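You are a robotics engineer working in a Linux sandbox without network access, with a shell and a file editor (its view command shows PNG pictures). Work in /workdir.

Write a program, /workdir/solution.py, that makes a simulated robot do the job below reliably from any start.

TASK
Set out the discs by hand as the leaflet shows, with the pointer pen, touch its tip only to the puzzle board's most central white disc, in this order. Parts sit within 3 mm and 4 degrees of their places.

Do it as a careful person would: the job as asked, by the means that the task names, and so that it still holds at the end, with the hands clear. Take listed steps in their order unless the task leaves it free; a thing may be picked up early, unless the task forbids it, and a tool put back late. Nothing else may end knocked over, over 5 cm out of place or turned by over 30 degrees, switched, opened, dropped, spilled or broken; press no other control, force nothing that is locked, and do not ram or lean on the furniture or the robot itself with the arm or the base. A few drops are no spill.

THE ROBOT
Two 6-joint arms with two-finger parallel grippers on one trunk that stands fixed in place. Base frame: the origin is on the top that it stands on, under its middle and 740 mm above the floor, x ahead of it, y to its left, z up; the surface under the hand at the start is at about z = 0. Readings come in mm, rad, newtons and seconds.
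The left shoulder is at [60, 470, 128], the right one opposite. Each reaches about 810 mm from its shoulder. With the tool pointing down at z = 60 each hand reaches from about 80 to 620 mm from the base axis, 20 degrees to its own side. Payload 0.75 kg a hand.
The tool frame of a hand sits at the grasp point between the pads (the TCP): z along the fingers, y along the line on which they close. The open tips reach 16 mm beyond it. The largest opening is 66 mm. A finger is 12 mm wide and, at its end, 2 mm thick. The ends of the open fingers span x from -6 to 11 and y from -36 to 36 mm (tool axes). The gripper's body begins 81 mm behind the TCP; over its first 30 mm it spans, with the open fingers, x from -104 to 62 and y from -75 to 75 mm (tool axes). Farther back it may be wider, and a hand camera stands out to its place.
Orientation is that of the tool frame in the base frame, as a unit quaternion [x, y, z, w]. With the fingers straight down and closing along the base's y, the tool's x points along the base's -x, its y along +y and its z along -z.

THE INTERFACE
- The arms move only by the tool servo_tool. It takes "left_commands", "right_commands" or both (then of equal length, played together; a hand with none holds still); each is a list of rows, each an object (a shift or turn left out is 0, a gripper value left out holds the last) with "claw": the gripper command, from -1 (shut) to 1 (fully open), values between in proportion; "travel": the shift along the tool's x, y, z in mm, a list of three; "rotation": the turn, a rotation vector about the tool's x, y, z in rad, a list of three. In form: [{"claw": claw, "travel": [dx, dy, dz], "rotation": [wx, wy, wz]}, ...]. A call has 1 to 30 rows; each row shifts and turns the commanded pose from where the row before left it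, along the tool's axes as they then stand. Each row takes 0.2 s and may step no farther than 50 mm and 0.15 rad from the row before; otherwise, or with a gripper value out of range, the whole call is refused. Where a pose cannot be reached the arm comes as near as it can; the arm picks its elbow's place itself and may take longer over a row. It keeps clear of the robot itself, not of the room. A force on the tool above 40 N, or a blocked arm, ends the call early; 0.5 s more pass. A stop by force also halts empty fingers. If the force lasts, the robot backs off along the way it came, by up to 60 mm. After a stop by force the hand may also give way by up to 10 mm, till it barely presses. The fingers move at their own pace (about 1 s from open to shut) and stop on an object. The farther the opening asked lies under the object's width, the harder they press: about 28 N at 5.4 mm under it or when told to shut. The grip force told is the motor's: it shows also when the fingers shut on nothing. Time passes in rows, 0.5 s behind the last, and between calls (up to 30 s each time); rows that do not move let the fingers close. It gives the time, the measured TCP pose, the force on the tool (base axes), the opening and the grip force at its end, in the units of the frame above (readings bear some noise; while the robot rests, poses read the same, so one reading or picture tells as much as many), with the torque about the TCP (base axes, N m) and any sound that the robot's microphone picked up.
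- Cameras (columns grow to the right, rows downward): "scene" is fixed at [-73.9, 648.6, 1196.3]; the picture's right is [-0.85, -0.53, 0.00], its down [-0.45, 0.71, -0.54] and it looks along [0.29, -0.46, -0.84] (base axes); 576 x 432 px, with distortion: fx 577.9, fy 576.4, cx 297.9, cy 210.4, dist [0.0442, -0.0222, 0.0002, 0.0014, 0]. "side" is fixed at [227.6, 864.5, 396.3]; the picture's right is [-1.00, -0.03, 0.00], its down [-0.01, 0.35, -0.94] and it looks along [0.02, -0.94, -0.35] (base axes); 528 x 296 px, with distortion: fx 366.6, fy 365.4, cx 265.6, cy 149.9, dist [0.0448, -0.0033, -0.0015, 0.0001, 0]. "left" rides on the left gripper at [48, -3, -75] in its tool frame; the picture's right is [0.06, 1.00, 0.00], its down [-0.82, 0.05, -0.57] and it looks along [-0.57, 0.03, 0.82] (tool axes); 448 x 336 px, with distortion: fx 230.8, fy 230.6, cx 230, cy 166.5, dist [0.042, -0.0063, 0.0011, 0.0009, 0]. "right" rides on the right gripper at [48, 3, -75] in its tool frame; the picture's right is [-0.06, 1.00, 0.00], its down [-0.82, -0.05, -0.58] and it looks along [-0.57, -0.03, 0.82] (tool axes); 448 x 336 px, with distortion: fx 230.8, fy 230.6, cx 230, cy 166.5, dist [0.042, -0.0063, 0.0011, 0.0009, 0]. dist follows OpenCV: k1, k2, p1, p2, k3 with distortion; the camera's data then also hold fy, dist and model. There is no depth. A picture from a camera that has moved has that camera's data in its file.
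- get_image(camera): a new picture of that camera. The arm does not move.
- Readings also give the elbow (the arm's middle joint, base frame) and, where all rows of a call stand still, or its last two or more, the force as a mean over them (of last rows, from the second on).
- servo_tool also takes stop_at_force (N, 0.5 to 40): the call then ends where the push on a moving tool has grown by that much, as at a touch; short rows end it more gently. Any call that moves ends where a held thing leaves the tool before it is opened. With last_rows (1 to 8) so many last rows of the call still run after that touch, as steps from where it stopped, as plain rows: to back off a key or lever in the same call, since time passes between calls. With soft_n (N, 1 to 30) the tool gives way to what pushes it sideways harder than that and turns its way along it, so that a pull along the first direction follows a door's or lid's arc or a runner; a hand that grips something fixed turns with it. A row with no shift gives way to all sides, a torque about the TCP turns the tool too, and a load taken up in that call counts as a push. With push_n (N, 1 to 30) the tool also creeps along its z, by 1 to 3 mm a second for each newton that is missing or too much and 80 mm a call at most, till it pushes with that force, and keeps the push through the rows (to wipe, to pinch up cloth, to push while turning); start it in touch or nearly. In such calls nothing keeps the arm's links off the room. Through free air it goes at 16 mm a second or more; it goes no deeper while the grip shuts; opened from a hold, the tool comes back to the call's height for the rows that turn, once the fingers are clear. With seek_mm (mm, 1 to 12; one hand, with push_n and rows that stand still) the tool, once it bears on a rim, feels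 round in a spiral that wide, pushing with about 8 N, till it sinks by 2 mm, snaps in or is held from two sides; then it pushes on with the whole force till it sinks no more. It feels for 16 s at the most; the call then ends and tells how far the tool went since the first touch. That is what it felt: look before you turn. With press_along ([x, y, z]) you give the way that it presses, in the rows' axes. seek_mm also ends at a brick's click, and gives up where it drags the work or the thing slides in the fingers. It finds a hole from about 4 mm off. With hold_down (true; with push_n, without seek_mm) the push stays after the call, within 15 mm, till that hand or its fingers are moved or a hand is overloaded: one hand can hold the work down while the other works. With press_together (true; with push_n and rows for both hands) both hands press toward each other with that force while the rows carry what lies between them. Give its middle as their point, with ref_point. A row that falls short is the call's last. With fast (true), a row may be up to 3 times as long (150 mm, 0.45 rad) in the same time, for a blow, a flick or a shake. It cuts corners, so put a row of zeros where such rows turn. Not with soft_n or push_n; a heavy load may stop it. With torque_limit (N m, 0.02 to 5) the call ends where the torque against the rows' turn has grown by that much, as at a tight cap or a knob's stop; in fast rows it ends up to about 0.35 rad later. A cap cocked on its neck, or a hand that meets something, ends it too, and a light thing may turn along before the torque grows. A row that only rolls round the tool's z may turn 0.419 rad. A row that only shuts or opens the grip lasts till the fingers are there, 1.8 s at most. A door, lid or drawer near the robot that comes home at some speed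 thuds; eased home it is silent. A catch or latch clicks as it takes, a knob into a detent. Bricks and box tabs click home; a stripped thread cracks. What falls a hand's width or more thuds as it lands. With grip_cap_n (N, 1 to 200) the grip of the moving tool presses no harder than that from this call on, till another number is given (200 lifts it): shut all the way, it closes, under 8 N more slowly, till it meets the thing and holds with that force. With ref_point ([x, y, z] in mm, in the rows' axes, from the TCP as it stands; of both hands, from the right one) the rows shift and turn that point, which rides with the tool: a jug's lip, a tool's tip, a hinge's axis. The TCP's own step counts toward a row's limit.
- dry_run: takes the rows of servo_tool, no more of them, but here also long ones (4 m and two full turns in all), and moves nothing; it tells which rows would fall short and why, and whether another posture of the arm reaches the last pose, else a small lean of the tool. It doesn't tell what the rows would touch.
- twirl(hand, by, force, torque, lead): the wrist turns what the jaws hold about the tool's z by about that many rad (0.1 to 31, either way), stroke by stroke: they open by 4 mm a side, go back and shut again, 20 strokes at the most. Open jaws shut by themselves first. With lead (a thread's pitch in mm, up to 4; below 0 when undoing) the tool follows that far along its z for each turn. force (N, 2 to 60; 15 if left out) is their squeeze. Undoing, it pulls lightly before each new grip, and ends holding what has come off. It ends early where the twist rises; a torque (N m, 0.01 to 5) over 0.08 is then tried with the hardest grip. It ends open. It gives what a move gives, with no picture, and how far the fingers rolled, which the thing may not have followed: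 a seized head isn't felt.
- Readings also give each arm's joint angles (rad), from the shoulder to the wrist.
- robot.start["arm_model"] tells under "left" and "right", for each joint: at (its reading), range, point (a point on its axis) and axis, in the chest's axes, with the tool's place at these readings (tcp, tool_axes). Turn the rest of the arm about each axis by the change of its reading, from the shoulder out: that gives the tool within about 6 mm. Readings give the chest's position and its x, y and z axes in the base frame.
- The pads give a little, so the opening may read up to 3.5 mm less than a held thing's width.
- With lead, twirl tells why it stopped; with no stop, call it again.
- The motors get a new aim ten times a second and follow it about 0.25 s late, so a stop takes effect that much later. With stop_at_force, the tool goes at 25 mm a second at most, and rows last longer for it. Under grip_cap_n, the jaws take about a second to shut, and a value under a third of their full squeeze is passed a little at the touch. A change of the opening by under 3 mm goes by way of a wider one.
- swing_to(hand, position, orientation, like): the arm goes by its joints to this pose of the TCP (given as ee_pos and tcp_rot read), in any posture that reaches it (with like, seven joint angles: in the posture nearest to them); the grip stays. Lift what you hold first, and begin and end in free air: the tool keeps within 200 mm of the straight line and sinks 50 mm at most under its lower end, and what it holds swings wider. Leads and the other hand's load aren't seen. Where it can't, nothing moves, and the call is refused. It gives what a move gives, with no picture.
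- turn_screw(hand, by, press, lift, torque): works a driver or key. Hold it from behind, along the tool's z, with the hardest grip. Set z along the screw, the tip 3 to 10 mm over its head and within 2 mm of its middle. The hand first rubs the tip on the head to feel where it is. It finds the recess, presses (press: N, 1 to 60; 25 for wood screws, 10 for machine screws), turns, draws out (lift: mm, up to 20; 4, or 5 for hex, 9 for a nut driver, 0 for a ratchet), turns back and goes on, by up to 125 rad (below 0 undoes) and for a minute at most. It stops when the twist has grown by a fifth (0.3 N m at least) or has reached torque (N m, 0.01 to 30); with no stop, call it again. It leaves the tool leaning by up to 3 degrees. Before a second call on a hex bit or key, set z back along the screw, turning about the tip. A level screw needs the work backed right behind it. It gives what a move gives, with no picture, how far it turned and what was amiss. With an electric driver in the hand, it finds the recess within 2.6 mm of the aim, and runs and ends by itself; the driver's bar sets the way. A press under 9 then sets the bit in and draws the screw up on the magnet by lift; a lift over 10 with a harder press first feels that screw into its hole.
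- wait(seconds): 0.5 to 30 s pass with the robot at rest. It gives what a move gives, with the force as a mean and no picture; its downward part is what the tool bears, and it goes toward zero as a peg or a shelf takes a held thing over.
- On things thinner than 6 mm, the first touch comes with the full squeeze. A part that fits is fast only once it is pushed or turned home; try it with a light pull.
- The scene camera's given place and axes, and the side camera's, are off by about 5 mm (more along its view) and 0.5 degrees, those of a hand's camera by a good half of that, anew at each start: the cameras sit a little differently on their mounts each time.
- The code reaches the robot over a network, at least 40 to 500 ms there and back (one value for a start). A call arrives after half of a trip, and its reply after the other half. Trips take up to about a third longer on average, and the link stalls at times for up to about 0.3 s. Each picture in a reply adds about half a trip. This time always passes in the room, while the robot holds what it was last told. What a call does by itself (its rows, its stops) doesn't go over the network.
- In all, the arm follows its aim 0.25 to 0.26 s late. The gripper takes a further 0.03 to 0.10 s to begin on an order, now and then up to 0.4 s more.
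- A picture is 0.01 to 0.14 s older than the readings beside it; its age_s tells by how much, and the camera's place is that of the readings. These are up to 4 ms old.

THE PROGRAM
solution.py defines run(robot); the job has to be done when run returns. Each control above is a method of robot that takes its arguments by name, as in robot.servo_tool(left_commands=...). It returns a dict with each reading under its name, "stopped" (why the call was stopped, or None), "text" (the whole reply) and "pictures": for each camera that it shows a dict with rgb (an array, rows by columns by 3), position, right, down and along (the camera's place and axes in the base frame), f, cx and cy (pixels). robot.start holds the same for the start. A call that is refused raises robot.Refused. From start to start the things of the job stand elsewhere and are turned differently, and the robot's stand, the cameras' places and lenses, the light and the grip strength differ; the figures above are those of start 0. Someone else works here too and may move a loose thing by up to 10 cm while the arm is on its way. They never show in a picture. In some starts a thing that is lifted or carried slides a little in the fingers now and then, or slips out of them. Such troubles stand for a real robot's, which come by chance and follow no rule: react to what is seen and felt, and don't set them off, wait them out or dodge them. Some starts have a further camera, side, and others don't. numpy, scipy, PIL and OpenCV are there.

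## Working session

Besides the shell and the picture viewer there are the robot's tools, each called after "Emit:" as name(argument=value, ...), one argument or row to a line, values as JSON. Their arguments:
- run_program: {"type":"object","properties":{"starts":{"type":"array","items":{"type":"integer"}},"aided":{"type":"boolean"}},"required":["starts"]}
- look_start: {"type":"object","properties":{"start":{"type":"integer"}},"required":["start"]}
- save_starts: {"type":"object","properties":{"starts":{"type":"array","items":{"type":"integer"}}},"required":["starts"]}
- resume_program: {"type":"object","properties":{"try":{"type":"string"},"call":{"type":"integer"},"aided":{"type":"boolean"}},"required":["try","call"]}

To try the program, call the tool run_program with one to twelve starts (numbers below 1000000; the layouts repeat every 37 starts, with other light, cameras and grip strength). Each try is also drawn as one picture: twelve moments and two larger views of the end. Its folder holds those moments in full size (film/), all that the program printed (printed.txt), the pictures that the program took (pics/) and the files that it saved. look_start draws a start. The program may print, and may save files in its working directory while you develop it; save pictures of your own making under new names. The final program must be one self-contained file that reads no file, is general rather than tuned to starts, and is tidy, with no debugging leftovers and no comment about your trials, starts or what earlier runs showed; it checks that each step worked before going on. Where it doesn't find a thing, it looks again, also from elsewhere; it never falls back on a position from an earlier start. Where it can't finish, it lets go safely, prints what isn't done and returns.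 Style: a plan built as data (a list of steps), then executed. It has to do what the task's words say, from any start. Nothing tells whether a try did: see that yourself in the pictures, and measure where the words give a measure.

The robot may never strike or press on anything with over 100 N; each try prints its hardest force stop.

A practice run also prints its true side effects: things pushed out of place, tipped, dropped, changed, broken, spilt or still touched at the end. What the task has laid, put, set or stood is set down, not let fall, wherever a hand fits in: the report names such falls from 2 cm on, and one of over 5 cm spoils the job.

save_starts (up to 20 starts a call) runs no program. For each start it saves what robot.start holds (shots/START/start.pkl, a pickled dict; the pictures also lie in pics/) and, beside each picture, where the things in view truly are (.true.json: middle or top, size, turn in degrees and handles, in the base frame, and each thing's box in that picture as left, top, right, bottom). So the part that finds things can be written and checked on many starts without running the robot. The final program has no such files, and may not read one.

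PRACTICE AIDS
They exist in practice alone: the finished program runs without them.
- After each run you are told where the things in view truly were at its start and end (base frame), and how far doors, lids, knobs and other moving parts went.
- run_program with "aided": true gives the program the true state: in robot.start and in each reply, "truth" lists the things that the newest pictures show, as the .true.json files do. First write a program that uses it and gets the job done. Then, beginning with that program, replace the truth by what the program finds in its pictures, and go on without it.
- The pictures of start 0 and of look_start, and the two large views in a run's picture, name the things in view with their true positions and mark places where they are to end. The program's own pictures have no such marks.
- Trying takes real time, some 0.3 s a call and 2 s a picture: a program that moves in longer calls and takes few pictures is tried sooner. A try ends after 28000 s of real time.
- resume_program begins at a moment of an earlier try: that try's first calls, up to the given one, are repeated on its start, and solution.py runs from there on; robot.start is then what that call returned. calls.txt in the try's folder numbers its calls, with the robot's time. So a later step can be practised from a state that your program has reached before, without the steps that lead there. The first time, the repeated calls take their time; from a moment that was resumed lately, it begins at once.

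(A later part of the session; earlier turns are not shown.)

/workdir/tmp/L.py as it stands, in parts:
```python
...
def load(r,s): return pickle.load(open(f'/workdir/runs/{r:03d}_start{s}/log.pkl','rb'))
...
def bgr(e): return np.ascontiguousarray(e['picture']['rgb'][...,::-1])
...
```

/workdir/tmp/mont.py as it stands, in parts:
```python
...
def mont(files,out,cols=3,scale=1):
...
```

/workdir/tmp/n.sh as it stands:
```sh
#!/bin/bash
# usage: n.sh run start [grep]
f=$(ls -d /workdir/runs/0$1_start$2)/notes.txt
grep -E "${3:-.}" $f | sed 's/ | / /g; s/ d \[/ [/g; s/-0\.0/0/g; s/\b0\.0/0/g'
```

View /workdir/runs/022_start1001/film.png

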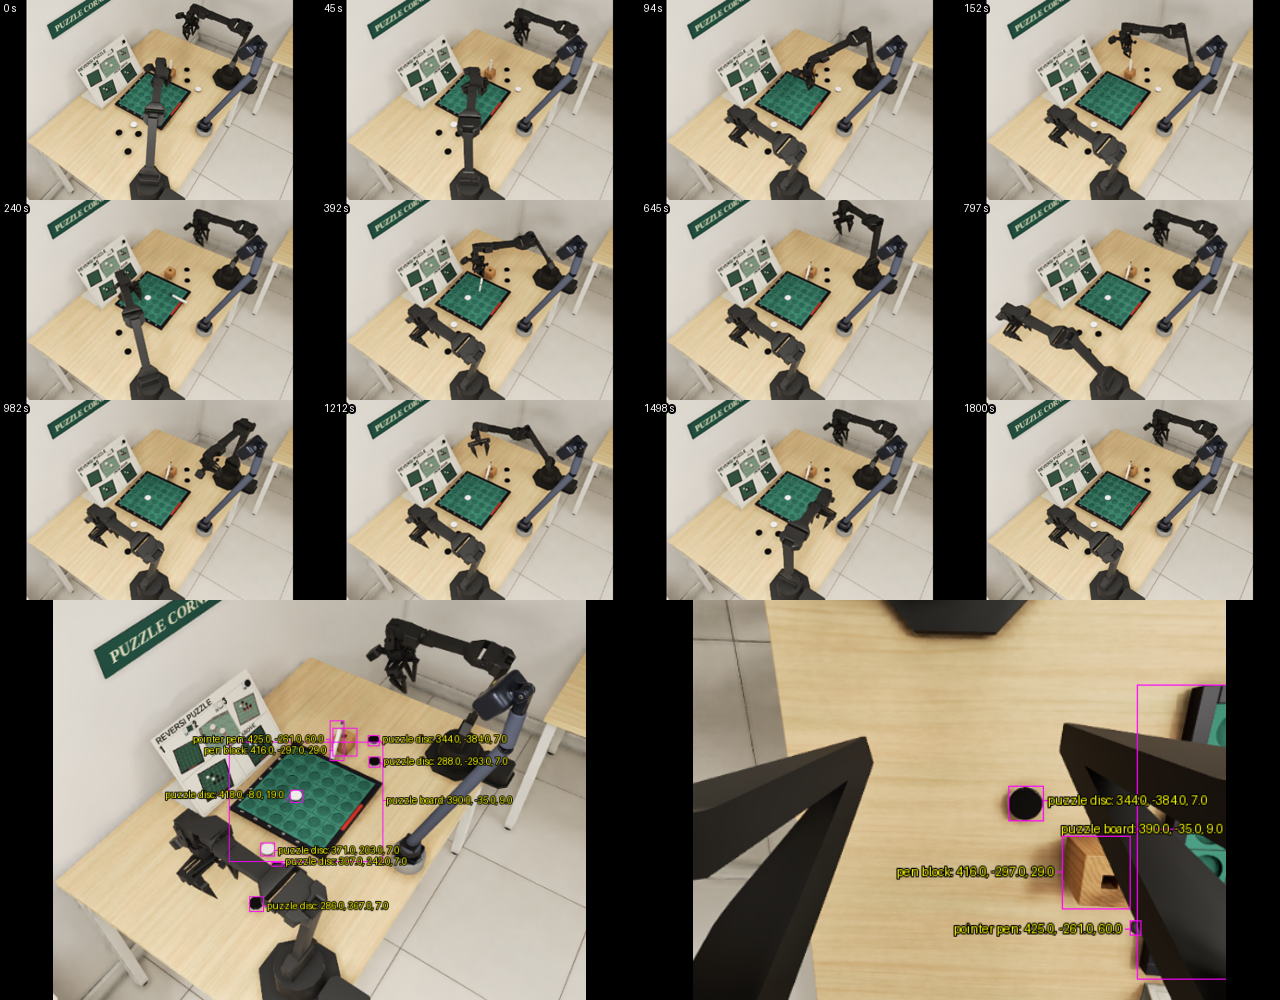

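```bash
cd /workdir && cat tmp/L.py; cat tmp/t18.py; cat tmp/u8.py; cat src/a_base.py
```

```text
import pickle,time,json,glob,sys
exec(open('/workdir/tmp/lib.py').read())
exec(open('/workdir/tmp/mont.py').read().split("if __name__")[0])
np.set_printoptions(precision=1,suppress=True,linewidth=200)
def dg(v): return np.r_[v[:3],np.degrees(v[3:])]
def load(r,s): return pickle.load(open(f'/workdir/runs/{r:03d}_start{s}/log.pkl','rb'))
def mkview(e):
    v=View(e['picture'])
    if 'camera' in e:
        v.camera,v.hand,v.joints=e['camera'],e['hand'],e['joints'];mask_fingers(v,e['mount'],e['opening'])
    return v
def bgr(e): return np.ascontiguousarray(e['picture']['rgb'][...,::-1])
def truth(s):
    T={}
    for f in glob.glob(f'/workdir/shots/{s%37}/pics/*.true.json'):
        for t in json.load(open(f))['things']: T[(t['name'],tuple(t['centre']))]=t
    return list(T.values())
def true_board(s):
    b=[t for t in truth(s) if t['name']=='puzzle board'][0]
    return shift(*b['centre'][:2],18)@turn('z',b['yaw']*DEG)
exec(open('tmp/L.py').read())
def overlay(v,shape,pose,box,k=3):
    x0,y0,x1,y1=box
    im=cv2.resize(np.ascontiguousarray(v.rgb[y0:y1,x0:x1,::-1]).astype(np.uint8),None,fx=k,fy=k,interpolation=cv2.INTER_CUBIC)
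    points,tangents=shape.outline(apply(inv(pose),v.camera[:3,3]))
    px=v.pixels(apply(pose,points));al=unit(v.pixels(apply(pose,points+tangents))-px);n=np.c_[-al[:,1],al[:,0]]
    f,r=find_edges(v,shape.channel(v.rgb),px,shape.outward*n,3,shape.gamma)
    for p,q,rr,nn in zip(px,f,r,n):
        c=(0,255,0) if rr>.1 and abs((p-q)@nn)<1 else (0,0,255) if rr>.1 else (255,0,0)
        cv2.circle(im,tuple(((p-(x0,y0)+.5)*k).astype(int).tolist()),2,c,-1)
    return im
if __name__=='__main__':
  ims=[]
  for s in (1004,1005,1011,1014,1022,1030):
    d=load(15,s);e=[e for e in d['log'] if e['kind']=='look' and 'measure_pen' in e['by']][0];v=mkview(e)
    for down in (0,8)[:1+(s==1030)]:
        g=v.hand@inv(Job.PEN_GRIP)
        pose,q=fit_shape([v],PEN,g@shift(0,0,-down),(1.5,.5,.5,.02,.07,.01))
        print(s,dg(untwist(inv(g)@pose)),round(q,2));ims.append(overlay(v,PEN,pose,(205,40,265,200)))
  mont(ims,'tmp/a.png',7)
__name__='x'
exec(open('tmp/t5.py').read())
def rejob(r,s):
    d=load(r,s);rb=Rob();rb.start=d['start'];job=Job(rb);job.board=d['board']
    for a in job.arms:
        for k,v in d['arms'][a.name].items(): setattr(a,k,v)
        a.goal=[e for e in d['log'] if e['kind']=='move' and e['arm']==a.name][-1]['goal']
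    job.views=[mkview(e) for e in d['log'] if e['kind']=='look'][:30];job.read_leaflet()
    job.note_block(job.views[8:15]+job.views[23:30])
    return d,job
if len(sys.argv)>1 and sys.argv[1]=='a':
  for s in (1001,1002):
    d,job=rejob(21,s);arm=job.arms[1]
    print(np.degrees(arm.linkage.limits).T)
    last=None
    for e in [e for e in d['log'] if e['kind']=='move' and e['arm']=='right'][-62:-22]:
        by=e['by'].split('/')[-4:]
        if by!=last: print(e['n'],by,e['goal'][:3,3],np.degrees(arm.stance(e['goal'])[3:]),np.degrees(arm.joints(e['goal'])))
        last=by
"""Sets out a Reversi puzzle from its leaflet, then points at the most central white disc.

Lengths are in mm and angles in rad; poses are 4x4 matrices in the base frame. The board's grid
serves as the target that calibrates both arms and their cameras.
"""

import itertools
from collections import Counter, namedtuple
from contextlib import suppress
from copy import copy
from functools import partial

import cv2
import numpy as np
from numpy.linalg import inv, norm
from scipy import ndimage
from scipy.optimize import least_squares, linear_sum_assignment
from scipy.spatial.transform import Rotation

# The board's frame lies in the middle of its top, with the red stripe toward -y.
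CELLS, PITCH = 6, 54.0
FIELD_HALF, BOARD_HALF, BOARD_TOP, POCKET_DEPTH = CELLS * PITCH / 2, 180.0, 18.0, 5.0
ALL_CELLS = list(itertools.product(range(CELLS), repeat=2))
DISC_RADIUS, DISC_HEIGHT = 20.0, 13.0
BLOCK_HALF, BLOCK_TOP, HOLE_FLOOR = np.array([30.0, 30.0, 29.0]), 58.0, 6.0
# The pen's frame lies where its square body is gripped; its upper end and its tip are so far from there.
PEN_HALF, PEN_END, PEN_TIP = np.array([6.6, 6.6, 57.0]), 22.0, 118.0

FULL_OPENING = 66.0
FINGERTIPS = (3.2, 0.0, 16.5)
UP = np.array([0.0, 0.0, 1.0])
DEG = np.pi / 180


class Trouble(Exception):
    """A step did not work."""


# ---------------------------------------------------------------- geometry

def shift(*offset):
    matrix = np.eye(4)
    matrix[:3, 3] = offset
    return matrix


def turn(axis, angle):
    i, j = {"x": (1, 2), "y": (2, 0), "z": (0, 1)}[axis]
    matrix = np.eye(4)
    matrix[i, i] = matrix[j, j] = np.cos(angle)
    matrix[j, i], matrix[i, j] = np.sin(angle), -np.sin(angle)
    return matrix


QUARTERS = [turn("z", count * np.pi / 2) for count in range(4)]


def turned_like(pose, other):
    """A square thing's pose, turned by the quarter turns that bring it nearest to another."""
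    return max((pose @ quarter for quarter in QUARTERS), key=lambda each: each[:3, 0] @ other[:3, 0])


def twist(vector):
    """The pose made of a shift and a rotation vector."""
    matrix = shift(*vector[:3])
    matrix[:3, :3] = cv2.Rodrigues(np.array(vector[3:], float))[0]
    return matrix


def untwist(matrix):
    return np.r_[matrix[:3, 3], Rotation.from_matrix(matrix[:3, :3]).as_rotvec()]


def apply(matrix, points):
    return np.asarray(points, float) @ matrix[:3, :3].T + matrix[:3, 3]


def unit(vectors):
    return vectors / np.maximum(norm(vectors, axis=-1, keepdims=True), 1e-9)


def raised(pose, height):
    return shift(0, 0, height) @ pose


def bearing(vector):
    return np.arctan2(vector[1], vector[0])


def toward(angle):
    """The level unit vector (or vectors) with this bearing."""
    return np.stack([np.cos(angle), np.sin(angle), np.zeros_like(angle)], -1)


def ring(count):
    return toward(np.arange(count) * 2 * np.pi / count)


def lattice(*axes):
    """All points with the given coordinates, indexed in the order of the axes."""
    return np.stack(np.meshgrid(*axes, indexing="ij"), -1).astype(float)


def patch(centre, half, step):
    """A level square of points."""
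    line = np.arange(-half, half + step / 2, step)
    return lattice(line, line, [0])[:, :, 0] + centre


def peak(scores):
    return np.unravel_index(np.nanargmax(scores), scores.shape)


def cell_point(cell):
    """The middle of a (column, row) cell in the board's frame."""
    middle = (CELLS - 1) / 2
    return np.array([cell[0] - middle, middle - cell[1], 0.0]) * PITCH


def cell_name(cell):
    return f"{chr(ord('a') + cell[0])}{cell[1] + 1}"


# ---------------------------------------------------------------- pictures

class View:
    """A picture, the pose of its camera, and the pixels that the fingers leave free."""

    def __init__(self, picture):
        self.rgb = cv2.GaussianBlur(np.asarray(picture["rgb"], np.float32), (0, 0), 0.6)
        self.focal = np.array([picture["f"], picture.get("fy", picture["f"])], float)
        self.middle = np.array([picture["cx"], picture["cy"]], float)
        self.dist = np.array(picture.get("dist", np.zeros(5)), float)
        axes = np.array([picture[name] for name in ("right", "down", "along")]).T
        self.camera = shift(*picture["position"])
        self.camera[:3, :3] = Rotation.from_matrix(axes).as_matrix()
        self.free = np.ones(self.rgb.shape[:2], bool)

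    def distort(self, flat):
        k1, k2, p1, p2, k3 = self.dist
        x, y = flat[..., 0], flat[..., 1]
        rr = x * x + y * y
        gain = 1 + rr * (k1 + rr * (k2 + rr * k3))
        return np.stack([x * gain + 2 * p1 * x * y + p2 * (rr + 2 * x * x),
                         y * gain + 2 * p2 * x * y + p1 * (rr + 2 * y * y)], -1)

    def pixels(self, points, camera=None):
        local = apply(inv(self.camera if camera is None else camera), points)
        flat = np.clip(local[..., :2] / np.maximum(local[..., 2:], 1e-3), -1.6, 1.6)
        return self.distort(flat) * self.focal + self.middle

    def rays(self, pixels):
        """Lines of sight in the camera's frame."""
        seen = (np.asarray(pixels, float) - self.middle) / self.focal
        flat = seen.copy()
        for _ in range(5):
            flat += seen - self.distort(flat)
        return np.concatenate([flat, np.ones_like(flat[..., :1])], -1)

    def sample(self, image, pixels):
        """Values of a one-channel image; NaN outside the picture and behind the fingers."""
        image = np.where(self.free, image, np.nan).astype(np.float32)
        return ndimage.map_coordinates(image, [pixels[..., 1], pixels[..., 0]], order=1, cval=np.nan)

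    def colours(self, pixels):
        return np.stack([self.sample(self.rgb[..., k], pixels) for k in range(3)], -1)

    def colours_at(self, frame, points):
        return self.colours(self.pixels(apply(frame, points)))


def is_green(rgb):
    red, green, blue = np.moveaxis(rgb, -1, 0)
    return (green - red > 0.25 * green + 4) & (green > 0.9 * blue)


def is_pale(rgb):
    return (rgb[..., 0] > 70) & (rgb[..., 0] > 0.85 * rgb[..., 1])


def redness(rgb):
    return np.nan_to_num((rgb[..., 0] + rgb[..., 2] - 2 * rgb[..., 1]) / (rgb.sum(-1) + 40))


def find_edges(view, image, pixels, normals, span, gamma=2.2):
    """Where the image rises most along each normal, and by what ratio (as a logarithm)."""
    steps = np.arange(-span - 3, span + 3.1, 0.25)
    profile = view.sample(image, pixels[:, None] + steps[None, :, None] * normals[:, None])
    level, steps = np.log(profile + 12), steps[6:-6]
    ratio = np.nan_to_num(level[:, 12:] - level[:, :-12]) * (np.abs(steps + 0.5) < span + 0.6)
    best = ratio.argmax(1)
    light = profile ** gamma
    slope = np.nan_to_num(light[:, 8:-4] - light[:, 4:-8]) * (np.abs(steps - steps[best, None] - 0.5) < 2.6)
    weight = np.clip(slope - 0.5 * slope.max(1, keepdims=True), 0, None) + 1e-9
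    offset = (weight * steps).sum(1) / weight.sum(1)
    seen = np.isfinite(profile[:, len(profile[0]) // 2]) & (np.abs(steps[best] + 0.5) < span + 0.4)
    return pixels + offset[:, None] * normals, ratio.max(1) * seen


# ---------------------------------------------------------------- seeing the fingers

def finger_edge(sign, opening, outer, back):
    """Points on a finger's outline as its camera sees it, so far back from the fingertips."""
    back = np.asarray(back, float)
    across = opening / 2 + (0.8 + 0.548 * back) * outer
    return np.stack([(5.1 + 0.17 * back) * (1 if outer else -1), sign * across, -back], -1)


def fit_camera_mount(views, mount):
    """Corrects the camera's pose on the hand by the outline of the open fingers."""
    view = copy(views[0])
    view.free = True
    image = np.mean([each.rgb.max(2) for each in views], 0)
    points, normals = [], []
    for sign in (-1, 1):
        end = np.linspace((3, sign * FULL_OPENING / 2, 0), (-3, sign * FULL_OPENING / 2, 0), 10)
        for line in (finger_edge(sign, FULL_OPENING, True, np.linspace(22, 3, 20)), end,
                     finger_edge(sign, FULL_OPENING, False, np.linspace(2, 25, 20))):
            first, last = view.pixels(line[[0, -1]], mount)
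            along = unit(last - first)
            points.extend(line)
            normals.extend([sign * np.array([-along[1], along[0]])] * len(line))
    points, normals = np.array(points), np.array(normals)

    guesses = lattice(np.arange(-9, 9.1, 0.6), np.arange(-9, 9.1, 0.6), np.arange(-10, 11, 2.5)).reshape(-1, 3)
    pixels = view.pixels(apply(inv(mount), points) - guesses[:, None], np.eye(4))
    level = np.log(image + 15)
    contrast = view.sample(level, pixels + 2.5 * normals) - view.sample(level, pixels - 2.5 * normals)
    change = np.r_[guesses[np.nansum(np.clip(contrast, -1, 1), 1).argmax()], 0, 0, 0]
    for span in (4, 3):
        found, ratio = find_edges(view, image, view.pixels(points, mount @ twist(change)), normals, span)

        def misfit(vector):
            gaps = ((view.pixels(points, mount @ twist(vector)) - found) * normals).sum(1)
            return np.r_[gaps[ratio > 0.15], vector[3:] * (300, 300, 30)]

        fit = least_squares(misfit, change, loss="soft_l1", f_scale=0.3, x_scale="jac")
        change = fit.x
    if (np.abs(fit.fun) < 0.7).sum() < 0.6 * len(points):
        return None
    return mount @ twist(change)


def mask_fingers(view, mount, opening):
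    height, width = view.free.shape
    hidden = np.zeros((height, width), np.uint8)
    for sign in (-1, 1):
        outline = view.pixels(np.r_[finger_edge(sign, opening, True, [32, 0]),
                                    finger_edge(sign, opening, False, [0, 40, 70])], mount)
        side = width / 2 + sign * width
        outline = np.r_[outline, [[side, 2 * height], [side, outline[0, 1]]]]
        cv2.fillPoly(hidden, [outline.round().astype(np.int32)], 1)
    view.free = cv2.dilate(hidden, np.ones((7, 7), np.uint8)) == 0


# ---------------------------------------------------------------- seeing the board

def stripe_side(samplers, lead):
    """The quarter turns of a board's frame that bring its -y side to the red stripe, or None.

    Each sampler gives the colours that one picture shows at points in that frame. The stripe's side
    has to be redder than every other by the lead.
    """
    edge = lattice(np.arange(-45, 46, 5), np.arange(-176, -163, 2), [0])[:, :, 0]
    scores = [max(redness(colours_at(apply(quarter, edge))).max(1).mean() for colours_at in samplers)
              for quarter in QUARTERS]
    return np.argmax(scores) if np.diff(np.sort(scores))[-1] > lead else None


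def spot_board(views):
    """A rough pose of the green field, up to quarter turns, or None."""
    step = 4.0
    ground = patch((330, 0, BOARD_TOP), 440, step)
    green = np.any([is_green(view.colours(view.pixels(ground))) for view in views], 0)
    green = cv2.morphologyEx(green.astype(np.float32), cv2.MORPH_CLOSE, np.ones((3, 3)))
    best = (0.35 * (2 * FIELD_HALF / step) ** 2, None)
    for yaw in np.arange(-45, 45, 1.5) * DEG:
        reach = np.abs(apply(turn("z", -yaw), patch((0, 0, 0), 280, step))).max(-1)
        kernel = np.where(reach < FIELD_HALF, 1.0, -1.0 * (reach < FIELD_HALF + 35))
        score = cv2.filter2D(green, -1, kernel, borderType=cv2.BORDER_CONSTANT)
        if score.max() > best[0]:
            best = (score.max(), shift(*ground[peak(score)]) @ turn("z", yaw))
    return best[1]


def field_mismatch(view, camera, offsets):
    """The area that contradicts the board's outline, for each offset of the camera over it."""
    ground = patch((0, 0, 0), 300, 6).reshape(-1, 3)
    colours = view.colours(view.pixels(ground, camera))
    reach = np.abs(ground + np.asarray(offsets)[:, None]).max(-1)
    astray = (reach > FIELD_HALF + 4) & (reach < FIELD_HALF + PITCH) & is_green(colours)
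    bare = (reach < FIELD_HALF - 4) & (reach > FIELD_HALF - PITCH / 2) & is_pale(colours)
    return 36.0 * (astray | bare).sum(1)


def has_moved(view, camera):
    """Whether a view contradicts this pose of its camera in the board's frame."""
    return field_mismatch(view, camera, [(0, 0, 0)])[0] > 2500


def lock_on_pockets(view, camera, leeway):
    """Corrects a camera's pose over the board until the pockets fall into their lattice."""
    ground = patch((0, 0, 0), 240, 4)
    colours = view.colours(view.pixels(ground, camera))
    green = ndimage.binary_erosion(is_green(colours)) & (norm(ground - camera[:3, 3], axis=-1) < 2 * camera[2, 3])
    if green.sum() < 400:
        return None
    level = np.where(green, np.log(np.nan_to_num(colours[..., 1]) + 10), 0)
    level -= ndimage.gaussian_filter(level, 6) / (ndimage.gaussian_filter(green * 1.0, 6) + 1e-6)
    every = 1 + green.sum() // 2000
    weights, sights = np.clip(level[green], -0.25, 0.25)[::every], (ground[green] - camera[:3, 3])[::every]
    angles = np.arange(-leeway, leeway + 0.1, 2.0) * DEG
    heights = camera[2, 3] + np.arange(-12, 13, 6)
    best = (0.0,)
    for vector in itertools.product([0], [0], [0], angles, angles, np.arange(-8, 8.1, 2) * DEG):
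        swing = twist(vector)
        rays = apply(swing, sights)
        spots = camera[:2, 3] + heights[:, None, None] * rays[:, :2] / -rays[:, 2:]
        phase = (spots * (2 * np.pi / PITCH)).astype(np.float32)
        waves = weights @ np.cos(phase) + 1j * (weights @ np.sin(phase))
        scores = np.abs(waves).prod(1)
        if scores.max() > best[0]:
            best = (scores.max(), swing, heights[scores.argmax()], waves[scores.argmax()])
    _, swing, height, wave = best
    locked = swing @ camera
    locked[:3, 3] = np.r_[camera[:2, 3] - np.angle(wave) * PITCH / (2 * np.pi), height]
    offsets = patch((0, 0, 0), 2 * PITCH, PITCH).reshape(-1, 3)
    cost = field_mismatch(view, locked, offsets) + 5 * norm(locked[:3, 3] + offsets - camera[:3, 3], axis=1)
    return shift(*offsets[cost.argmin()]) @ locked


def fit_grid(view, camera):
    """The camera's exact pose in the board's frame from the grid lines, or None."""
    closed = cv2.morphologyEx(view.rgb, cv2.MORPH_CLOSE, cv2.getStructuringElement(cv2.MORPH_ELLIPSE, (9, 9)))
    field = ndimage.binary_erosion(is_green(cv2.GaussianBlur(closed, (0, 0), 1.0)), iterations=2)
    darkness = (closed[..., 1] - view.rgb[..., 1]) / (closed[..., 1] + 10) * field
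    middles = lattice(np.arange(1, CELLS) * PITCH - FIELD_HALF,
                      np.arange(PITCH / 4 - FIELD_HALF, FIELD_HALF, PITCH / 2), [0]).reshape(-1, 3)
    across = np.repeat(np.eye(3)[:2], len(middles), 0)
    middles, along = np.r_[middles, middles[:, [1, 0, 2]]], across[:, [1, 0, 2]]
    pieces = middles[:, None] + np.linspace(-10, 10, 11)[:, None] * along[:, None]
    for span in (5.5, 4.5, 3.0, 2.5):
        steps = np.arange(-span, span + 0.01, 0.25)
        points = pieces[:, None] + steps[:, None, None] * across[:, None, None]
        dark = np.nan_to_num(view.sample(darkness, view.pixels(points, camera)))
        profile = np.minimum(dark, 1.5 * np.quantile(dark, 0.25, axis=2, keepdims=True)).mean(2)
        best, top = profile.argmax(1), profile.max(1, keepdims=True)
        weight = np.clip(profile - top / 2, 0, None) * (np.abs(steps - steps[best, None]) < 2.1) + 1e-9
        good = (top[:, 0] > 0.05) & (best > 0) & (best < len(steps) - 1)
        if good.sum() < 14:
            return None
        found = (middles + ((weight * steps).sum(1) / weight.sum(1))[:, None] * across)[good]
        local, pixels = apply(inv(camera), found), view.pixels(found, camera)
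        sideways = view.pixels(found + across[good], camera) - pixels
        lengthways = unit(view.pixels(found + along[good], camera) - pixels)
        scale = np.abs(sideways[:, 0] * lengthways[:, 1] - sideways[:, 1] * lengthways[:, 0])

        def misfit(vector):
            moved = camera @ twist(vector)
            rays = local @ moved[:3, :3].T
            spots = moved[:3, 3] - rays * (moved[2, 3] / rays[:, 2:])
            return ((spots - middles[good]) * across[good]).sum(1) * scale

        fit = least_squares(misfit, np.zeros(6), loss="cauchy", f_scale=span / 6, x_scale=[1] * 3 + [0.005] * 3)
        camera = camera @ twist(fit.x)
    agreeing = np.flatnonzero(good)[np.abs(fit.fun) < 0.5]
    lines = [{middles[k, axis] for k in agreeing if across[k, axis]} for axis in (0, 1)]
    if len(agreeing) < max(14, 0.75 * good.sum()) or min(map(len, lines)) < 2:
        return None
    return camera


def see_board(view, board, leeway=None):
    """The board's pose as this view shows it, near the expected one, or None.

    With a leeway (the camera's unknown tilt in degrees), it may lie up to two cells away.
    """
    camera = inv(board) @ view.camera
    if leeway is not None:
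        camera = lock_on_pockets(view, camera, leeway)
    if camera is not None:
        camera = fit_grid(view, camera)
    if camera is None or has_moved(view, camera):
        return None
    return view.camera @ inv(camera)
```

```bash
cd /workdir && cat src/b_disc.py src/c_leaf.py src/d_kin.py
```

```text
# ---------------------------------------------------------------- seeing the loose things

PEN_BODY = shift(0, 0, PEN_END - PEN_HALF[2])
SPOT_STEP = 3.0


class Disc:
    """A loose disc: its upper colour, and the pose of its middle with z toward that colour."""

    def __init__(self, colour, pose):
        self.colour, self.pose, self.at = colour, pose, pose[:3, 3]


def disc_outline(eye):
    """Points and tangents of the outline of a disc's upper half, anticlockwise for the eye.

    The rounded rim makes it a little smaller and lower than the disc.
    """
    radial = ring(48)
    side_shows = (radial @ eye > DISC_RADIUS)[:, None]
    return radial * (DISC_RADIUS - 0.27) + UP * np.where(side_shows, 0.4, DISC_HEIGHT / 2 - 0.5), np.cross(UP, radial)


def box_outline(middle, half, eye):
    """Points and tangents of a box's outline, anticlockwise for the eye."""
    faces = np.r_[np.eye(3), -np.eye(3)]
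    front = faces @ (eye - middle) > np.abs(faces) @ half
    points, tangents = [], []
    for shown, hidden in itertools.product(faces[front], faces[~front]):
        along = np.cross(shown, hidden)
        if along.any():
            count = int(4 + norm(np.cross(along * half, unit(eye - middle))) / 3)
            points.extend((shown + hidden + np.linspace(-0.8, 0.8, count)[:, None] * along) * half)
            tangents.extend([along] * count)
    return middle + np.array(points), np.array(tangents)


def held_pen_outline(eye):
    """The pen's outline, with the near edge of its upper end, which lies in the hand's shade."""
    points, tangents = PEN.outline(eye)
    edge = np.linspace((-PEN_HALF[0], -4, PEN_END), (-PEN_HALF[0], 4, PEN_END), 8)
    return np.r_[points, edge], np.r_[tangents, [(0, 1, 0)] * len(edge)]


def warmth(rgb):
    """Higher on the pen's block than on the table, in shade and in light that bleaches them."""
    red, green, blue = np.moveaxis(np.log(rgb + 40) - 0.37 * np.log(262 - rgb), -1, 0)
    return np.clip(45 * (red - green) + 55 * (red - blue), 0, None)


# A shape shows in one channel, which rises (1) or falls (-1) outward across its outline.
# A fit is marked down where the views show fewer than enough points of the outline.
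Shape = namedtuple("Shape", "outline channel outward gamma enough", defaults=[26])
DISCS = {"white": Shape(disc_outline, lambda rgb: rgb.min(-1), -1, 1.0),
         "black": Shape(disc_outline, lambda rgb: rgb.max(-1), 1, 2.2)}
BLOCK = Shape(partial(box_outline, np.zeros(3), BLOCK_HALF), warmth, -1, 1.0, 58)
PEN = Shape(partial(box_outline, PEN_BODY[:3, 3], PEN_HALF), lambda rgb: rgb.min(-1), -1, 1.0)
HELD_PEN = PEN._replace(outline=held_pen_outline)


def soften(gaps, scale):
    """Residuals under which outliers count little."""
    return np.sign(gaps) * scale * np.sqrt(np.log1p((gaps / scale) ** 2))


def fit_shape(views, shape, guess, spread, spans=(5.0, 2.5, 1.2)):
    """Fits a thing's pose to its outline; gives it with the share of the outline that agrees.

    The spread tells how far the guess may be off: three shifts and three turns in its own frame.
    """
    images = [shape.channel(view.rgb) for view in views]
    change = np.zeros(6)
    for span in spans:
        pose, edges, shown = guess @ twist(change * spread), [], 0
        for view, image in zip(views, images):
            points, tangents = shape.outline(apply(inv(pose), view.camera[:3, 3]))
            pixels = view.pixels(apply(pose, points))
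            along = unit(view.pixels(apply(pose, points + tangents)) - pixels)
            normals = np.c_[-along[:, 1], along[:, 0]]
            reach = max(2, round(span * view.focal[0] / norm(view.camera[:3, 3] - pose[:3, 3])))
            found, ratio = find_edges(view, image, pixels, shape.outward * normals, reach, shape.gamma)
            edges.append((view, points[ratio > 0.1], found[ratio > 0.1], normals[ratio > 0.1]))
            shown += np.isfinite(view.sample(image, pixels + 2 * normals)).sum()

        def misfit(vector):
            moved = guess @ twist(vector * spread)
            gaps = [((view.pixels(apply(moved, points)) - found) * normals).sum(1)
                    for view, points, found, normals in edges]
            return np.r_[soften(np.concatenate(gaps), 0.3 * span), vector]

        fit = least_squares(misfit, change, ftol=1e-4)
        change = fit.x
    agreeing = (np.abs(fit.fun[:-6]) < soften(1.0, 0.3 * spans[-1])).sum()
    return guess @ twist(change * spread), agreeing / max(shown, shape.enough)


def best_fit(views, shape, guesses, spread):
    """The best of the fits from several guesses; straying from the first guess counts against a fit."""
    def merit(fit):
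        astray = untwist(inv(guesses[0]) @ fit[0])
        return fit[1] - 0.01 * norm(astray[:3]) - 0.3 * norm(astray[3:])

    return max((fit_shape(views, shape, guess, spread) for guess in guesses), key=merit)


def share_shown(view, point, radius):
    """How much of a level circle a view shows steeply enough to measure it."""
    rim = view.sample(view.rgb[..., 0], view.pixels(point + ring(12) * radius))
    return np.isfinite(rim).mean() * (unit(view.camera[:3, 3] - point)[2] > np.cos(50 * DEG))


def spot_discs(view):
    """Rough discs for the round, untinted blobs of a disc's size."""
    step = 2.5
    ground = patch((*view.camera[:2, 3], DISC_HEIGHT), 1.1 * view.camera[2, 3], step)
    colours = view.colours(view.pixels(ground))
    tinted = ndimage.uniform_filter(1.0 * (np.ptp(colours, axis=-1) > 0.3 * colours.max(-1) + 8), 9)
    for colour, least in (("white", 0.1), ("black", 0.25)):
        level = -DISCS[colour].outward * np.log(DISCS[colour].channel(colours) + 12)
        level = np.pad(level, 14, constant_values=np.nan)

        def around(radius):
            moves = (-ring(24)[:, :2] * radius / step).round().astype(int)
            return np.array([np.roll(level, move, (0, 1))[14:-14, 14:-14] for move in moves])

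        inside = np.sort(np.nan_to_num(np.minimum(around(14), around(6)), nan=-9), 0)[4]
        contrast = inside - np.fmin(around(25), around(29))
        score = np.sort(np.nan_to_num(contrast, nan=-1), 0)[8] * (tinted < 0.4)
        labels, count = ndimage.label(score > least)
        for blob in (labels == label for label in range(1, count + 1)):
            if blob.sum() >= 4:
                yield Disc(colour, shift(*np.average(ground[blob], 0, score[blob])[:2], DISC_HEIGHT / 2))


def spot_boxes(evidence, ground, half, yaws, least):
    """The poses on the ground of the few rectangles that the evidence fills best, and no farther."""
    scores = []
    for yaw in yaws:
        nearby = apply(turn("z", -yaw), patch((0, 0, 0), 75, SPOT_STEP))
        beyond = (np.abs(nearby[..., :2]) - half).max(-1)
        inside, outside = (beyond > -18) & (beyond < 0), (beyond >= 0) & (beyond < 12)
        scores.append(cv2.filter2D(evidence, -1, inside / inside.sum() - outside / outside.sum()))
    scores = np.array(scores)
    for _ in range(3):
        if scores.max() > least:
            which, *place = peak(scores)
            point = ground[tuple(place)]
            yield shift(*point) @ turn("z", yaws[which])
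            scores *= norm(ground - point, axis=-1) > max(half) - 15


def spot_blocks(views):
    """Rough poses, up to quarter turns, of the few places that look most like the pen's block."""
    ground = lattice(np.arange(-60, 700, SPOT_STEP), np.arange(-620, 620, SPOT_STEP), [0])[:, :, 0]
    evidence = np.zeros(ground.shape[:2], np.float32)
    for view in views:
        image = warmth(view.rgb)
        top, foot = (view.sample(image, view.pixels(ground + UP * height)) for height in (BLOCK_TOP, 5))
        table = max(np.quantile(image[view.free], 0.8), 25)
        evidence += np.nan_to_num(np.clip(np.minimum(top, foot) / table - 1.05, 0, 0.2))
    spots = spot_boxes(evidence, ground, BLOCK_HALF[:2], np.arange(-45, 45, 5) * DEG, 0.05)
    return [raised(spot, BLOCK_HALF[2]) for spot in spots]


def spot_fallen_pens(view, sheet):
    """Rough poses of the middles of the white bars before the leaflet, with x up and z along them."""
    ground = patch((*view.camera[:2, 3], BOARD_TOP), view.camera[2, 3], SPOT_STEP)
    colours = view.colours(view.pixels(ground))
    pale, warm = is_pale(colours), warmth(colours)
    white = pale & (warm < 0.55 * np.quantile(np.append(warm[pale], 0), 0.8).clip(25))
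    spots = spot_boxes(1.0 * white, ground, PEN_HALF[[2, 1]], np.arange(0, 180, 4) * DEG, 0.62)
    return [spot @ turn("y", -np.pi / 2) for spot in spots if (inv(sheet) @ spot)[2, 3] > 25]


def tip_first(views, pen):
    """A lying pen's pose, turned end for end if its tip stands out better at the other end."""
    rod = lattice([0], [0, -9, 9], np.arange(2, 24, 2) - PEN_TIP)[0]

    def contrast(pose):
        colours = np.log(np.array([view.colours_at(pose, rod) for view in views]) + 25)
        return np.nan_to_num(np.clip(norm(colours[:, 1:] - colours[:, :1], axis=-1).min(1), 0, 0.8) - 0.3).sum()

    return max(pen, pen @ PEN_BODY @ turn("x", np.pi) @ inv(PEN_BODY), key=contrast)


# ---------------------------------------------------------------- reading the leaflet

DIAGRAM_CORNERS = np.array([(-1, 1), (1, 1), (1, -1), (-1, -1)])
# The sheet's frame lies in the middle of its foot, with y up the sheet; the plan view is square.
SHEET_SLOPE, SHEET_WIDTH, SHEET_LENGTH = 60 * DEG, 420.0, 305.0
PLAN_VIEW_CORNERS = np.c_[DIAGRAM_CORNERS * 52 + (101, 70), np.zeros(4)]


def find_diagrams(view):
    """The corners of the dark four-sided board pictures that lie wholly on paper."""
    red = view.rgb[..., 0]
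    paper = cv2.morphologyEx(red, cv2.MORPH_CLOSE, np.ones((151, 151), np.uint8))
    dark = cv2.morphologyEx(np.uint8(red < 0.5 * paper), cv2.MORPH_OPEN, np.ones((5, 5), np.uint8))
    for contour in cv2.findContours(dark * view.free, cv2.RETR_LIST, cv2.CHAIN_APPROX_NONE)[0]:
        area = cv2.contourArea(contour)
        rough = cv2.approxPolyDP(cv2.convexHull(contour), 0.035 * cv2.arcLength(contour, True), True)[:, 0]
        if not 1800 < area < 25000 or len(rough) != 4 or area < 0.9 * cv2.contourArea(rough):
            continue
        sides = []
        for first, last in zip(rough, np.roll(rough, -1, 0)):
            along = unit(last - first)
            normals = np.tile([along[1], -along[0]], (20, 1))
            found, ratio = find_edges(view, red, np.linspace(first, last, 26)[3:-3], normals, 4)
            if (ratio > 0.4).sum() >= 16:
                flat = view.rays(found[ratio > 0.4])[:, :2] * view.focal
                dx, dy, x, y = cv2.fitLine(flat.astype(np.float32), cv2.DIST_L1, 0, 0.01, 0.01).ravel()
                sides.append(np.cross([x, y, 1], [dx, dy, 0]) * np.r_[view.focal, 1])
        if len(sides) == 4:
            corners = np.cross(np.roll(sides, 1, 0), sides)
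            yield corners / corners[:, 2:]


def read_diagram(view, corners):
    """The discs that a board picture shows, with its corners in the order of DIAGRAM_CORNERS."""
    def sampler(rays):
        mapping = cv2.getPerspectiveTransform(np.float32(DIAGRAM_CORNERS * BOARD_HALF), np.float32(rays[:, :2]))

        def colours_at(points):
            flat = (points + UP) @ mapping.T
            return view.colours(view.distort(flat[..., :2] / flat[..., 2:]) * view.focal + view.middle)
        return colours_at

    side = stripe_side([sampler(corners)], 0.08)
    if side is None:
        return None
    corners = np.roll(corners, side, 0)
    samples = np.array([cell_point(cell) for cell in ALL_CELLS])[:, None] + np.r_[ring(6) * 3, ring(12) * 8]
    cells = np.median(sampler(corners)(samples), 1)
    empty = np.median(cells, 0)
    if not is_green(empty):
        return None
    greenness = (cells[:, 1] - cells[:, 0]) / (empty[1] - empty[0])
    pattern = [(cell, "white" if rgb[0] > 1.3 * empty[1] else "black")
               for cell, rgb, green in zip(ALL_CELLS, cells, greenness) if green < 0.5 or rgb[0] > 1.3 * empty[1]]
    return tuple(pattern), corners


def fit_sheet(view, corners):
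    """The sheet's pose if these corners are those of its plan view, else None."""
    def pose(vector):
        return shift(*vector[:2], 0) @ turn("z", vector[2]) @ turn("x", SHEET_SLOPE)

    def misfit(vector):
        return (view.pixels(apply(pose(vector), PLAN_VIEW_CORNERS)) - view.pixels(corners, np.eye(4))).ravel()

    guess = np.r_[apply(view.camera, 350 * corners.mean(0))[:2], -np.pi / 2]
    fit = least_squares(misfit, guess, x_scale=[1, 1, 0.01])
    return pose(fit.x) if np.abs(fit.fun).max() < 2 else None


# ---------------------------------------------------------------- the arms

class Linkage:
    """An arm's kinematics: waist, shoulder, elbow (0 when straight) and a spherical wrist."""

    def __init__(self, model, chest):
        shoulder, elbow, wrist = (np.array(model["point"][k]) for k in (1, 3, 5))
        self.shoulder = shoulder + chest
        self.upper, self.fore, self.hand = norm(elbow - shoulder), norm(wrist - elbow), norm(model["tcp"] - wrist)
        crook = model["at"][3] - np.arccos(unit(elbow - shoulder) @ unit(wrist - elbow))
        self.limits = np.delete(model["range"], 2, 0) + np.array([0, crook, -crook, 0, 0, 0])[:, None]
        self.limits[[2, 4], 0] = 0.2

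    def frames(self, joints):
        """The poses of the elbow, the wrist and the fingertips."""
        elbow = shift(*self.shoulder) @ turn("z", joints[0]) @ turn("y", joints[1]) @ shift(0, 0, self.upper)
        wrist = elbow @ turn("y", joints[2]) @ shift(0, 0, self.fore)
        tool = wrist @ turn("z", joints[3]) @ turn("y", joints[4]) @ turn("z", joints[5]) @ shift(0, 0, self.hand)
        return elbow, wrist, tool @ shift(*FINGERTIPS)

    def joints(self, tips):
        """The elbow-up joint angles for a pose of the fingertips; stretched if it is too far."""
        wrist = apply(tips, -np.array(FINGERTIPS) - (0, 0, self.hand)) - self.shoulder
        bend = (wrist @ wrist - self.upper ** 2 - self.fore ** 2) / (2 * self.upper * self.fore)
        waist, elbow = bearing(wrist), np.arccos(np.clip(bend, -1, 1))
        shoulder = (np.arctan2(norm(wrist[:2]), wrist[2])
                    - np.arctan2(self.fore * np.sin(elbow), self.upper + self.fore * np.cos(elbow)))
        rest = (turn("z", waist) @ turn("y", shoulder + elbow)).T @ tips
        return np.array([waist, shoulder, elbow, np.arctan2(rest[1, 2], rest[0, 2]),
                         np.arccos(np.clip(rest[2, 2], -1, 1)), np.arctan2(rest[2, 1], -rest[2, 0])])

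    def margin(self, joints):
        return min((joints - self.limits[:, 0]).min(), (self.limits[:, 1] - joints).min())
```

```bash
cd /workdir && cat > tmp/v1.py <<'E'
__name__='x'
exec(open('tmp/t18.py').read())
ims=[]
for s in (1001,1000,1006):
    d=load(22,s)
    L=[e for e in d['log'] if e['kind']=='look' and 'measure_pen' in e['by'] and 'again' not in e['by']]
    print(s,len(L))
    for e in L[:4]:
        im=bgr(e);cv2.putText(im,f"{s} {e['n']}",(5,20),0,.6,(0,0,255),2);ims.append(im)
mont(ims,'tmp/a.png',4)
E
python3 tmp/v1.py; for s in 1000 1002 1005 1006; do tmp/n.sh 22 $s | grep -oE "held [^]]*\] [0-9.]+|touch [-0-9.]+|lying [^]]*\]|floor [-0-9.]+|^[a-z]+" | tr '\n' ';'; echo; done
```

```text
1001 7
1000 7
1006 5
block;c;held [1.8 -0.1 3.2 0 -2.2] 1.00;pen;point;held [2.0 0 0.1 0.1 0.5] 0.88;pen;lying right -13.00 [17.6 -46.2 0];point;held [2.2 0 -0.4 0.8 -2.1] 0.73;touch 1.32;back;held [-0.2 -0.1 0.2 -0.1 -0.6] 0.73;floor 0.46;pen;point;held [0.9 -0.2 0.3 -0.6 -0.7] 0.94;touch -0.28;back;pen;lying right -12.53 [-16.0 -48.1 0.2];back;held [1.9 0.1 -0.1 -0.2 -1.1] 0.54;back;held [0.5 0.1 -0.1 0.2 -2.1] 0.54;back;held [0.3 0.2 -0.1 0.5 -1.8] 0.55;floor 2.22;
block;c;held [-1.5 0.1 2.2 0 -0.4] 0.97;pen;point;held [-0.2 0 -0.2 -0.4 0.1] 0.85;touch -1.74;back;pen;lying right -12.40 [-11.7 -49.1 0];back;held [1.1 0.1 -0.2 -0.1 0.1] 0.68;floor 6.83;pen;point;held [-0.1 0 -0.3 -0.3 0.7] 0.91;touch -1.53;back;held [-1.0 0 -0.4 0.5 -0.5] 0.88;pen;lying right -10.41 [-155.4 -43.5 0];back;held [1.1 -0.3 -0.2 0.3 0] 0.62;floor 3.31;
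block;c;held [-0.9 -0.1 1.8 -0.1 -2.0] 0.97;pen;point;held [0.8 -0.1 0.3 -0.6 0] 0.97;touch -0.60;back;held [-0.1 0 -0.3 0.2 -0.1] 0.87;pen;lying right -13.13 [-130.6 -50.6 0];back;held [0.5 0 -0.1 1.0 2.1] 0.50;back;held [-2.1 -0.1 0.2 -0.4 1.7] 0.45;floor -7.22;pen;point;held [4.9 0 0.8 0 -6.3] 0.67;touch 0.13;back;held [3.2 0.6 0.1 2.3 3.1] 0.61;pen;lying left inf [133.6 -31.8 -0.5];pen;lying left inf [133.7 -32.7 -0.5];pen;lying left inf [133.7 -32.4 -0.5];pen;lying left inf [133.7 -32.8 -0.5];pen;lying left inf [133.6 -32.2 -0.5];pen;lying left inf [133.7 -32.9 -0.6];
block;c;held [1.0 0 2.4 -0.2 1.7] 1.00;c;held [-1.6 0.1 0.6 0.6 -2.8] 0.88;c;held [-1.0 0.1 0.5 0.3 -5.4] 1.00;c;held [2.6 -0.2 1.3 0.6 -3.2] 0.67;pen;point;held [0.4 0 0.3 0.1 -0.3] 0.81;touch 1.38;back;pen;lying right -13.29 [37.8 -49.0 0.1];back;held [-0.5 0 0.1 -0.7 -2.6] 0.50;back;held [2.5 0.3 -0.2 -0.2 0.4] 0.52;floor 2.35;pen;point;held [0.6 -0.3 0.2 -1.4 0.2] 0.97;touch 0.61;back;pen;lying right -12.67 [18.6 -54.9 -0.6];back;held [3.7 0 -0.4 0.6 6.1] 0.62;floor 4.18;
```

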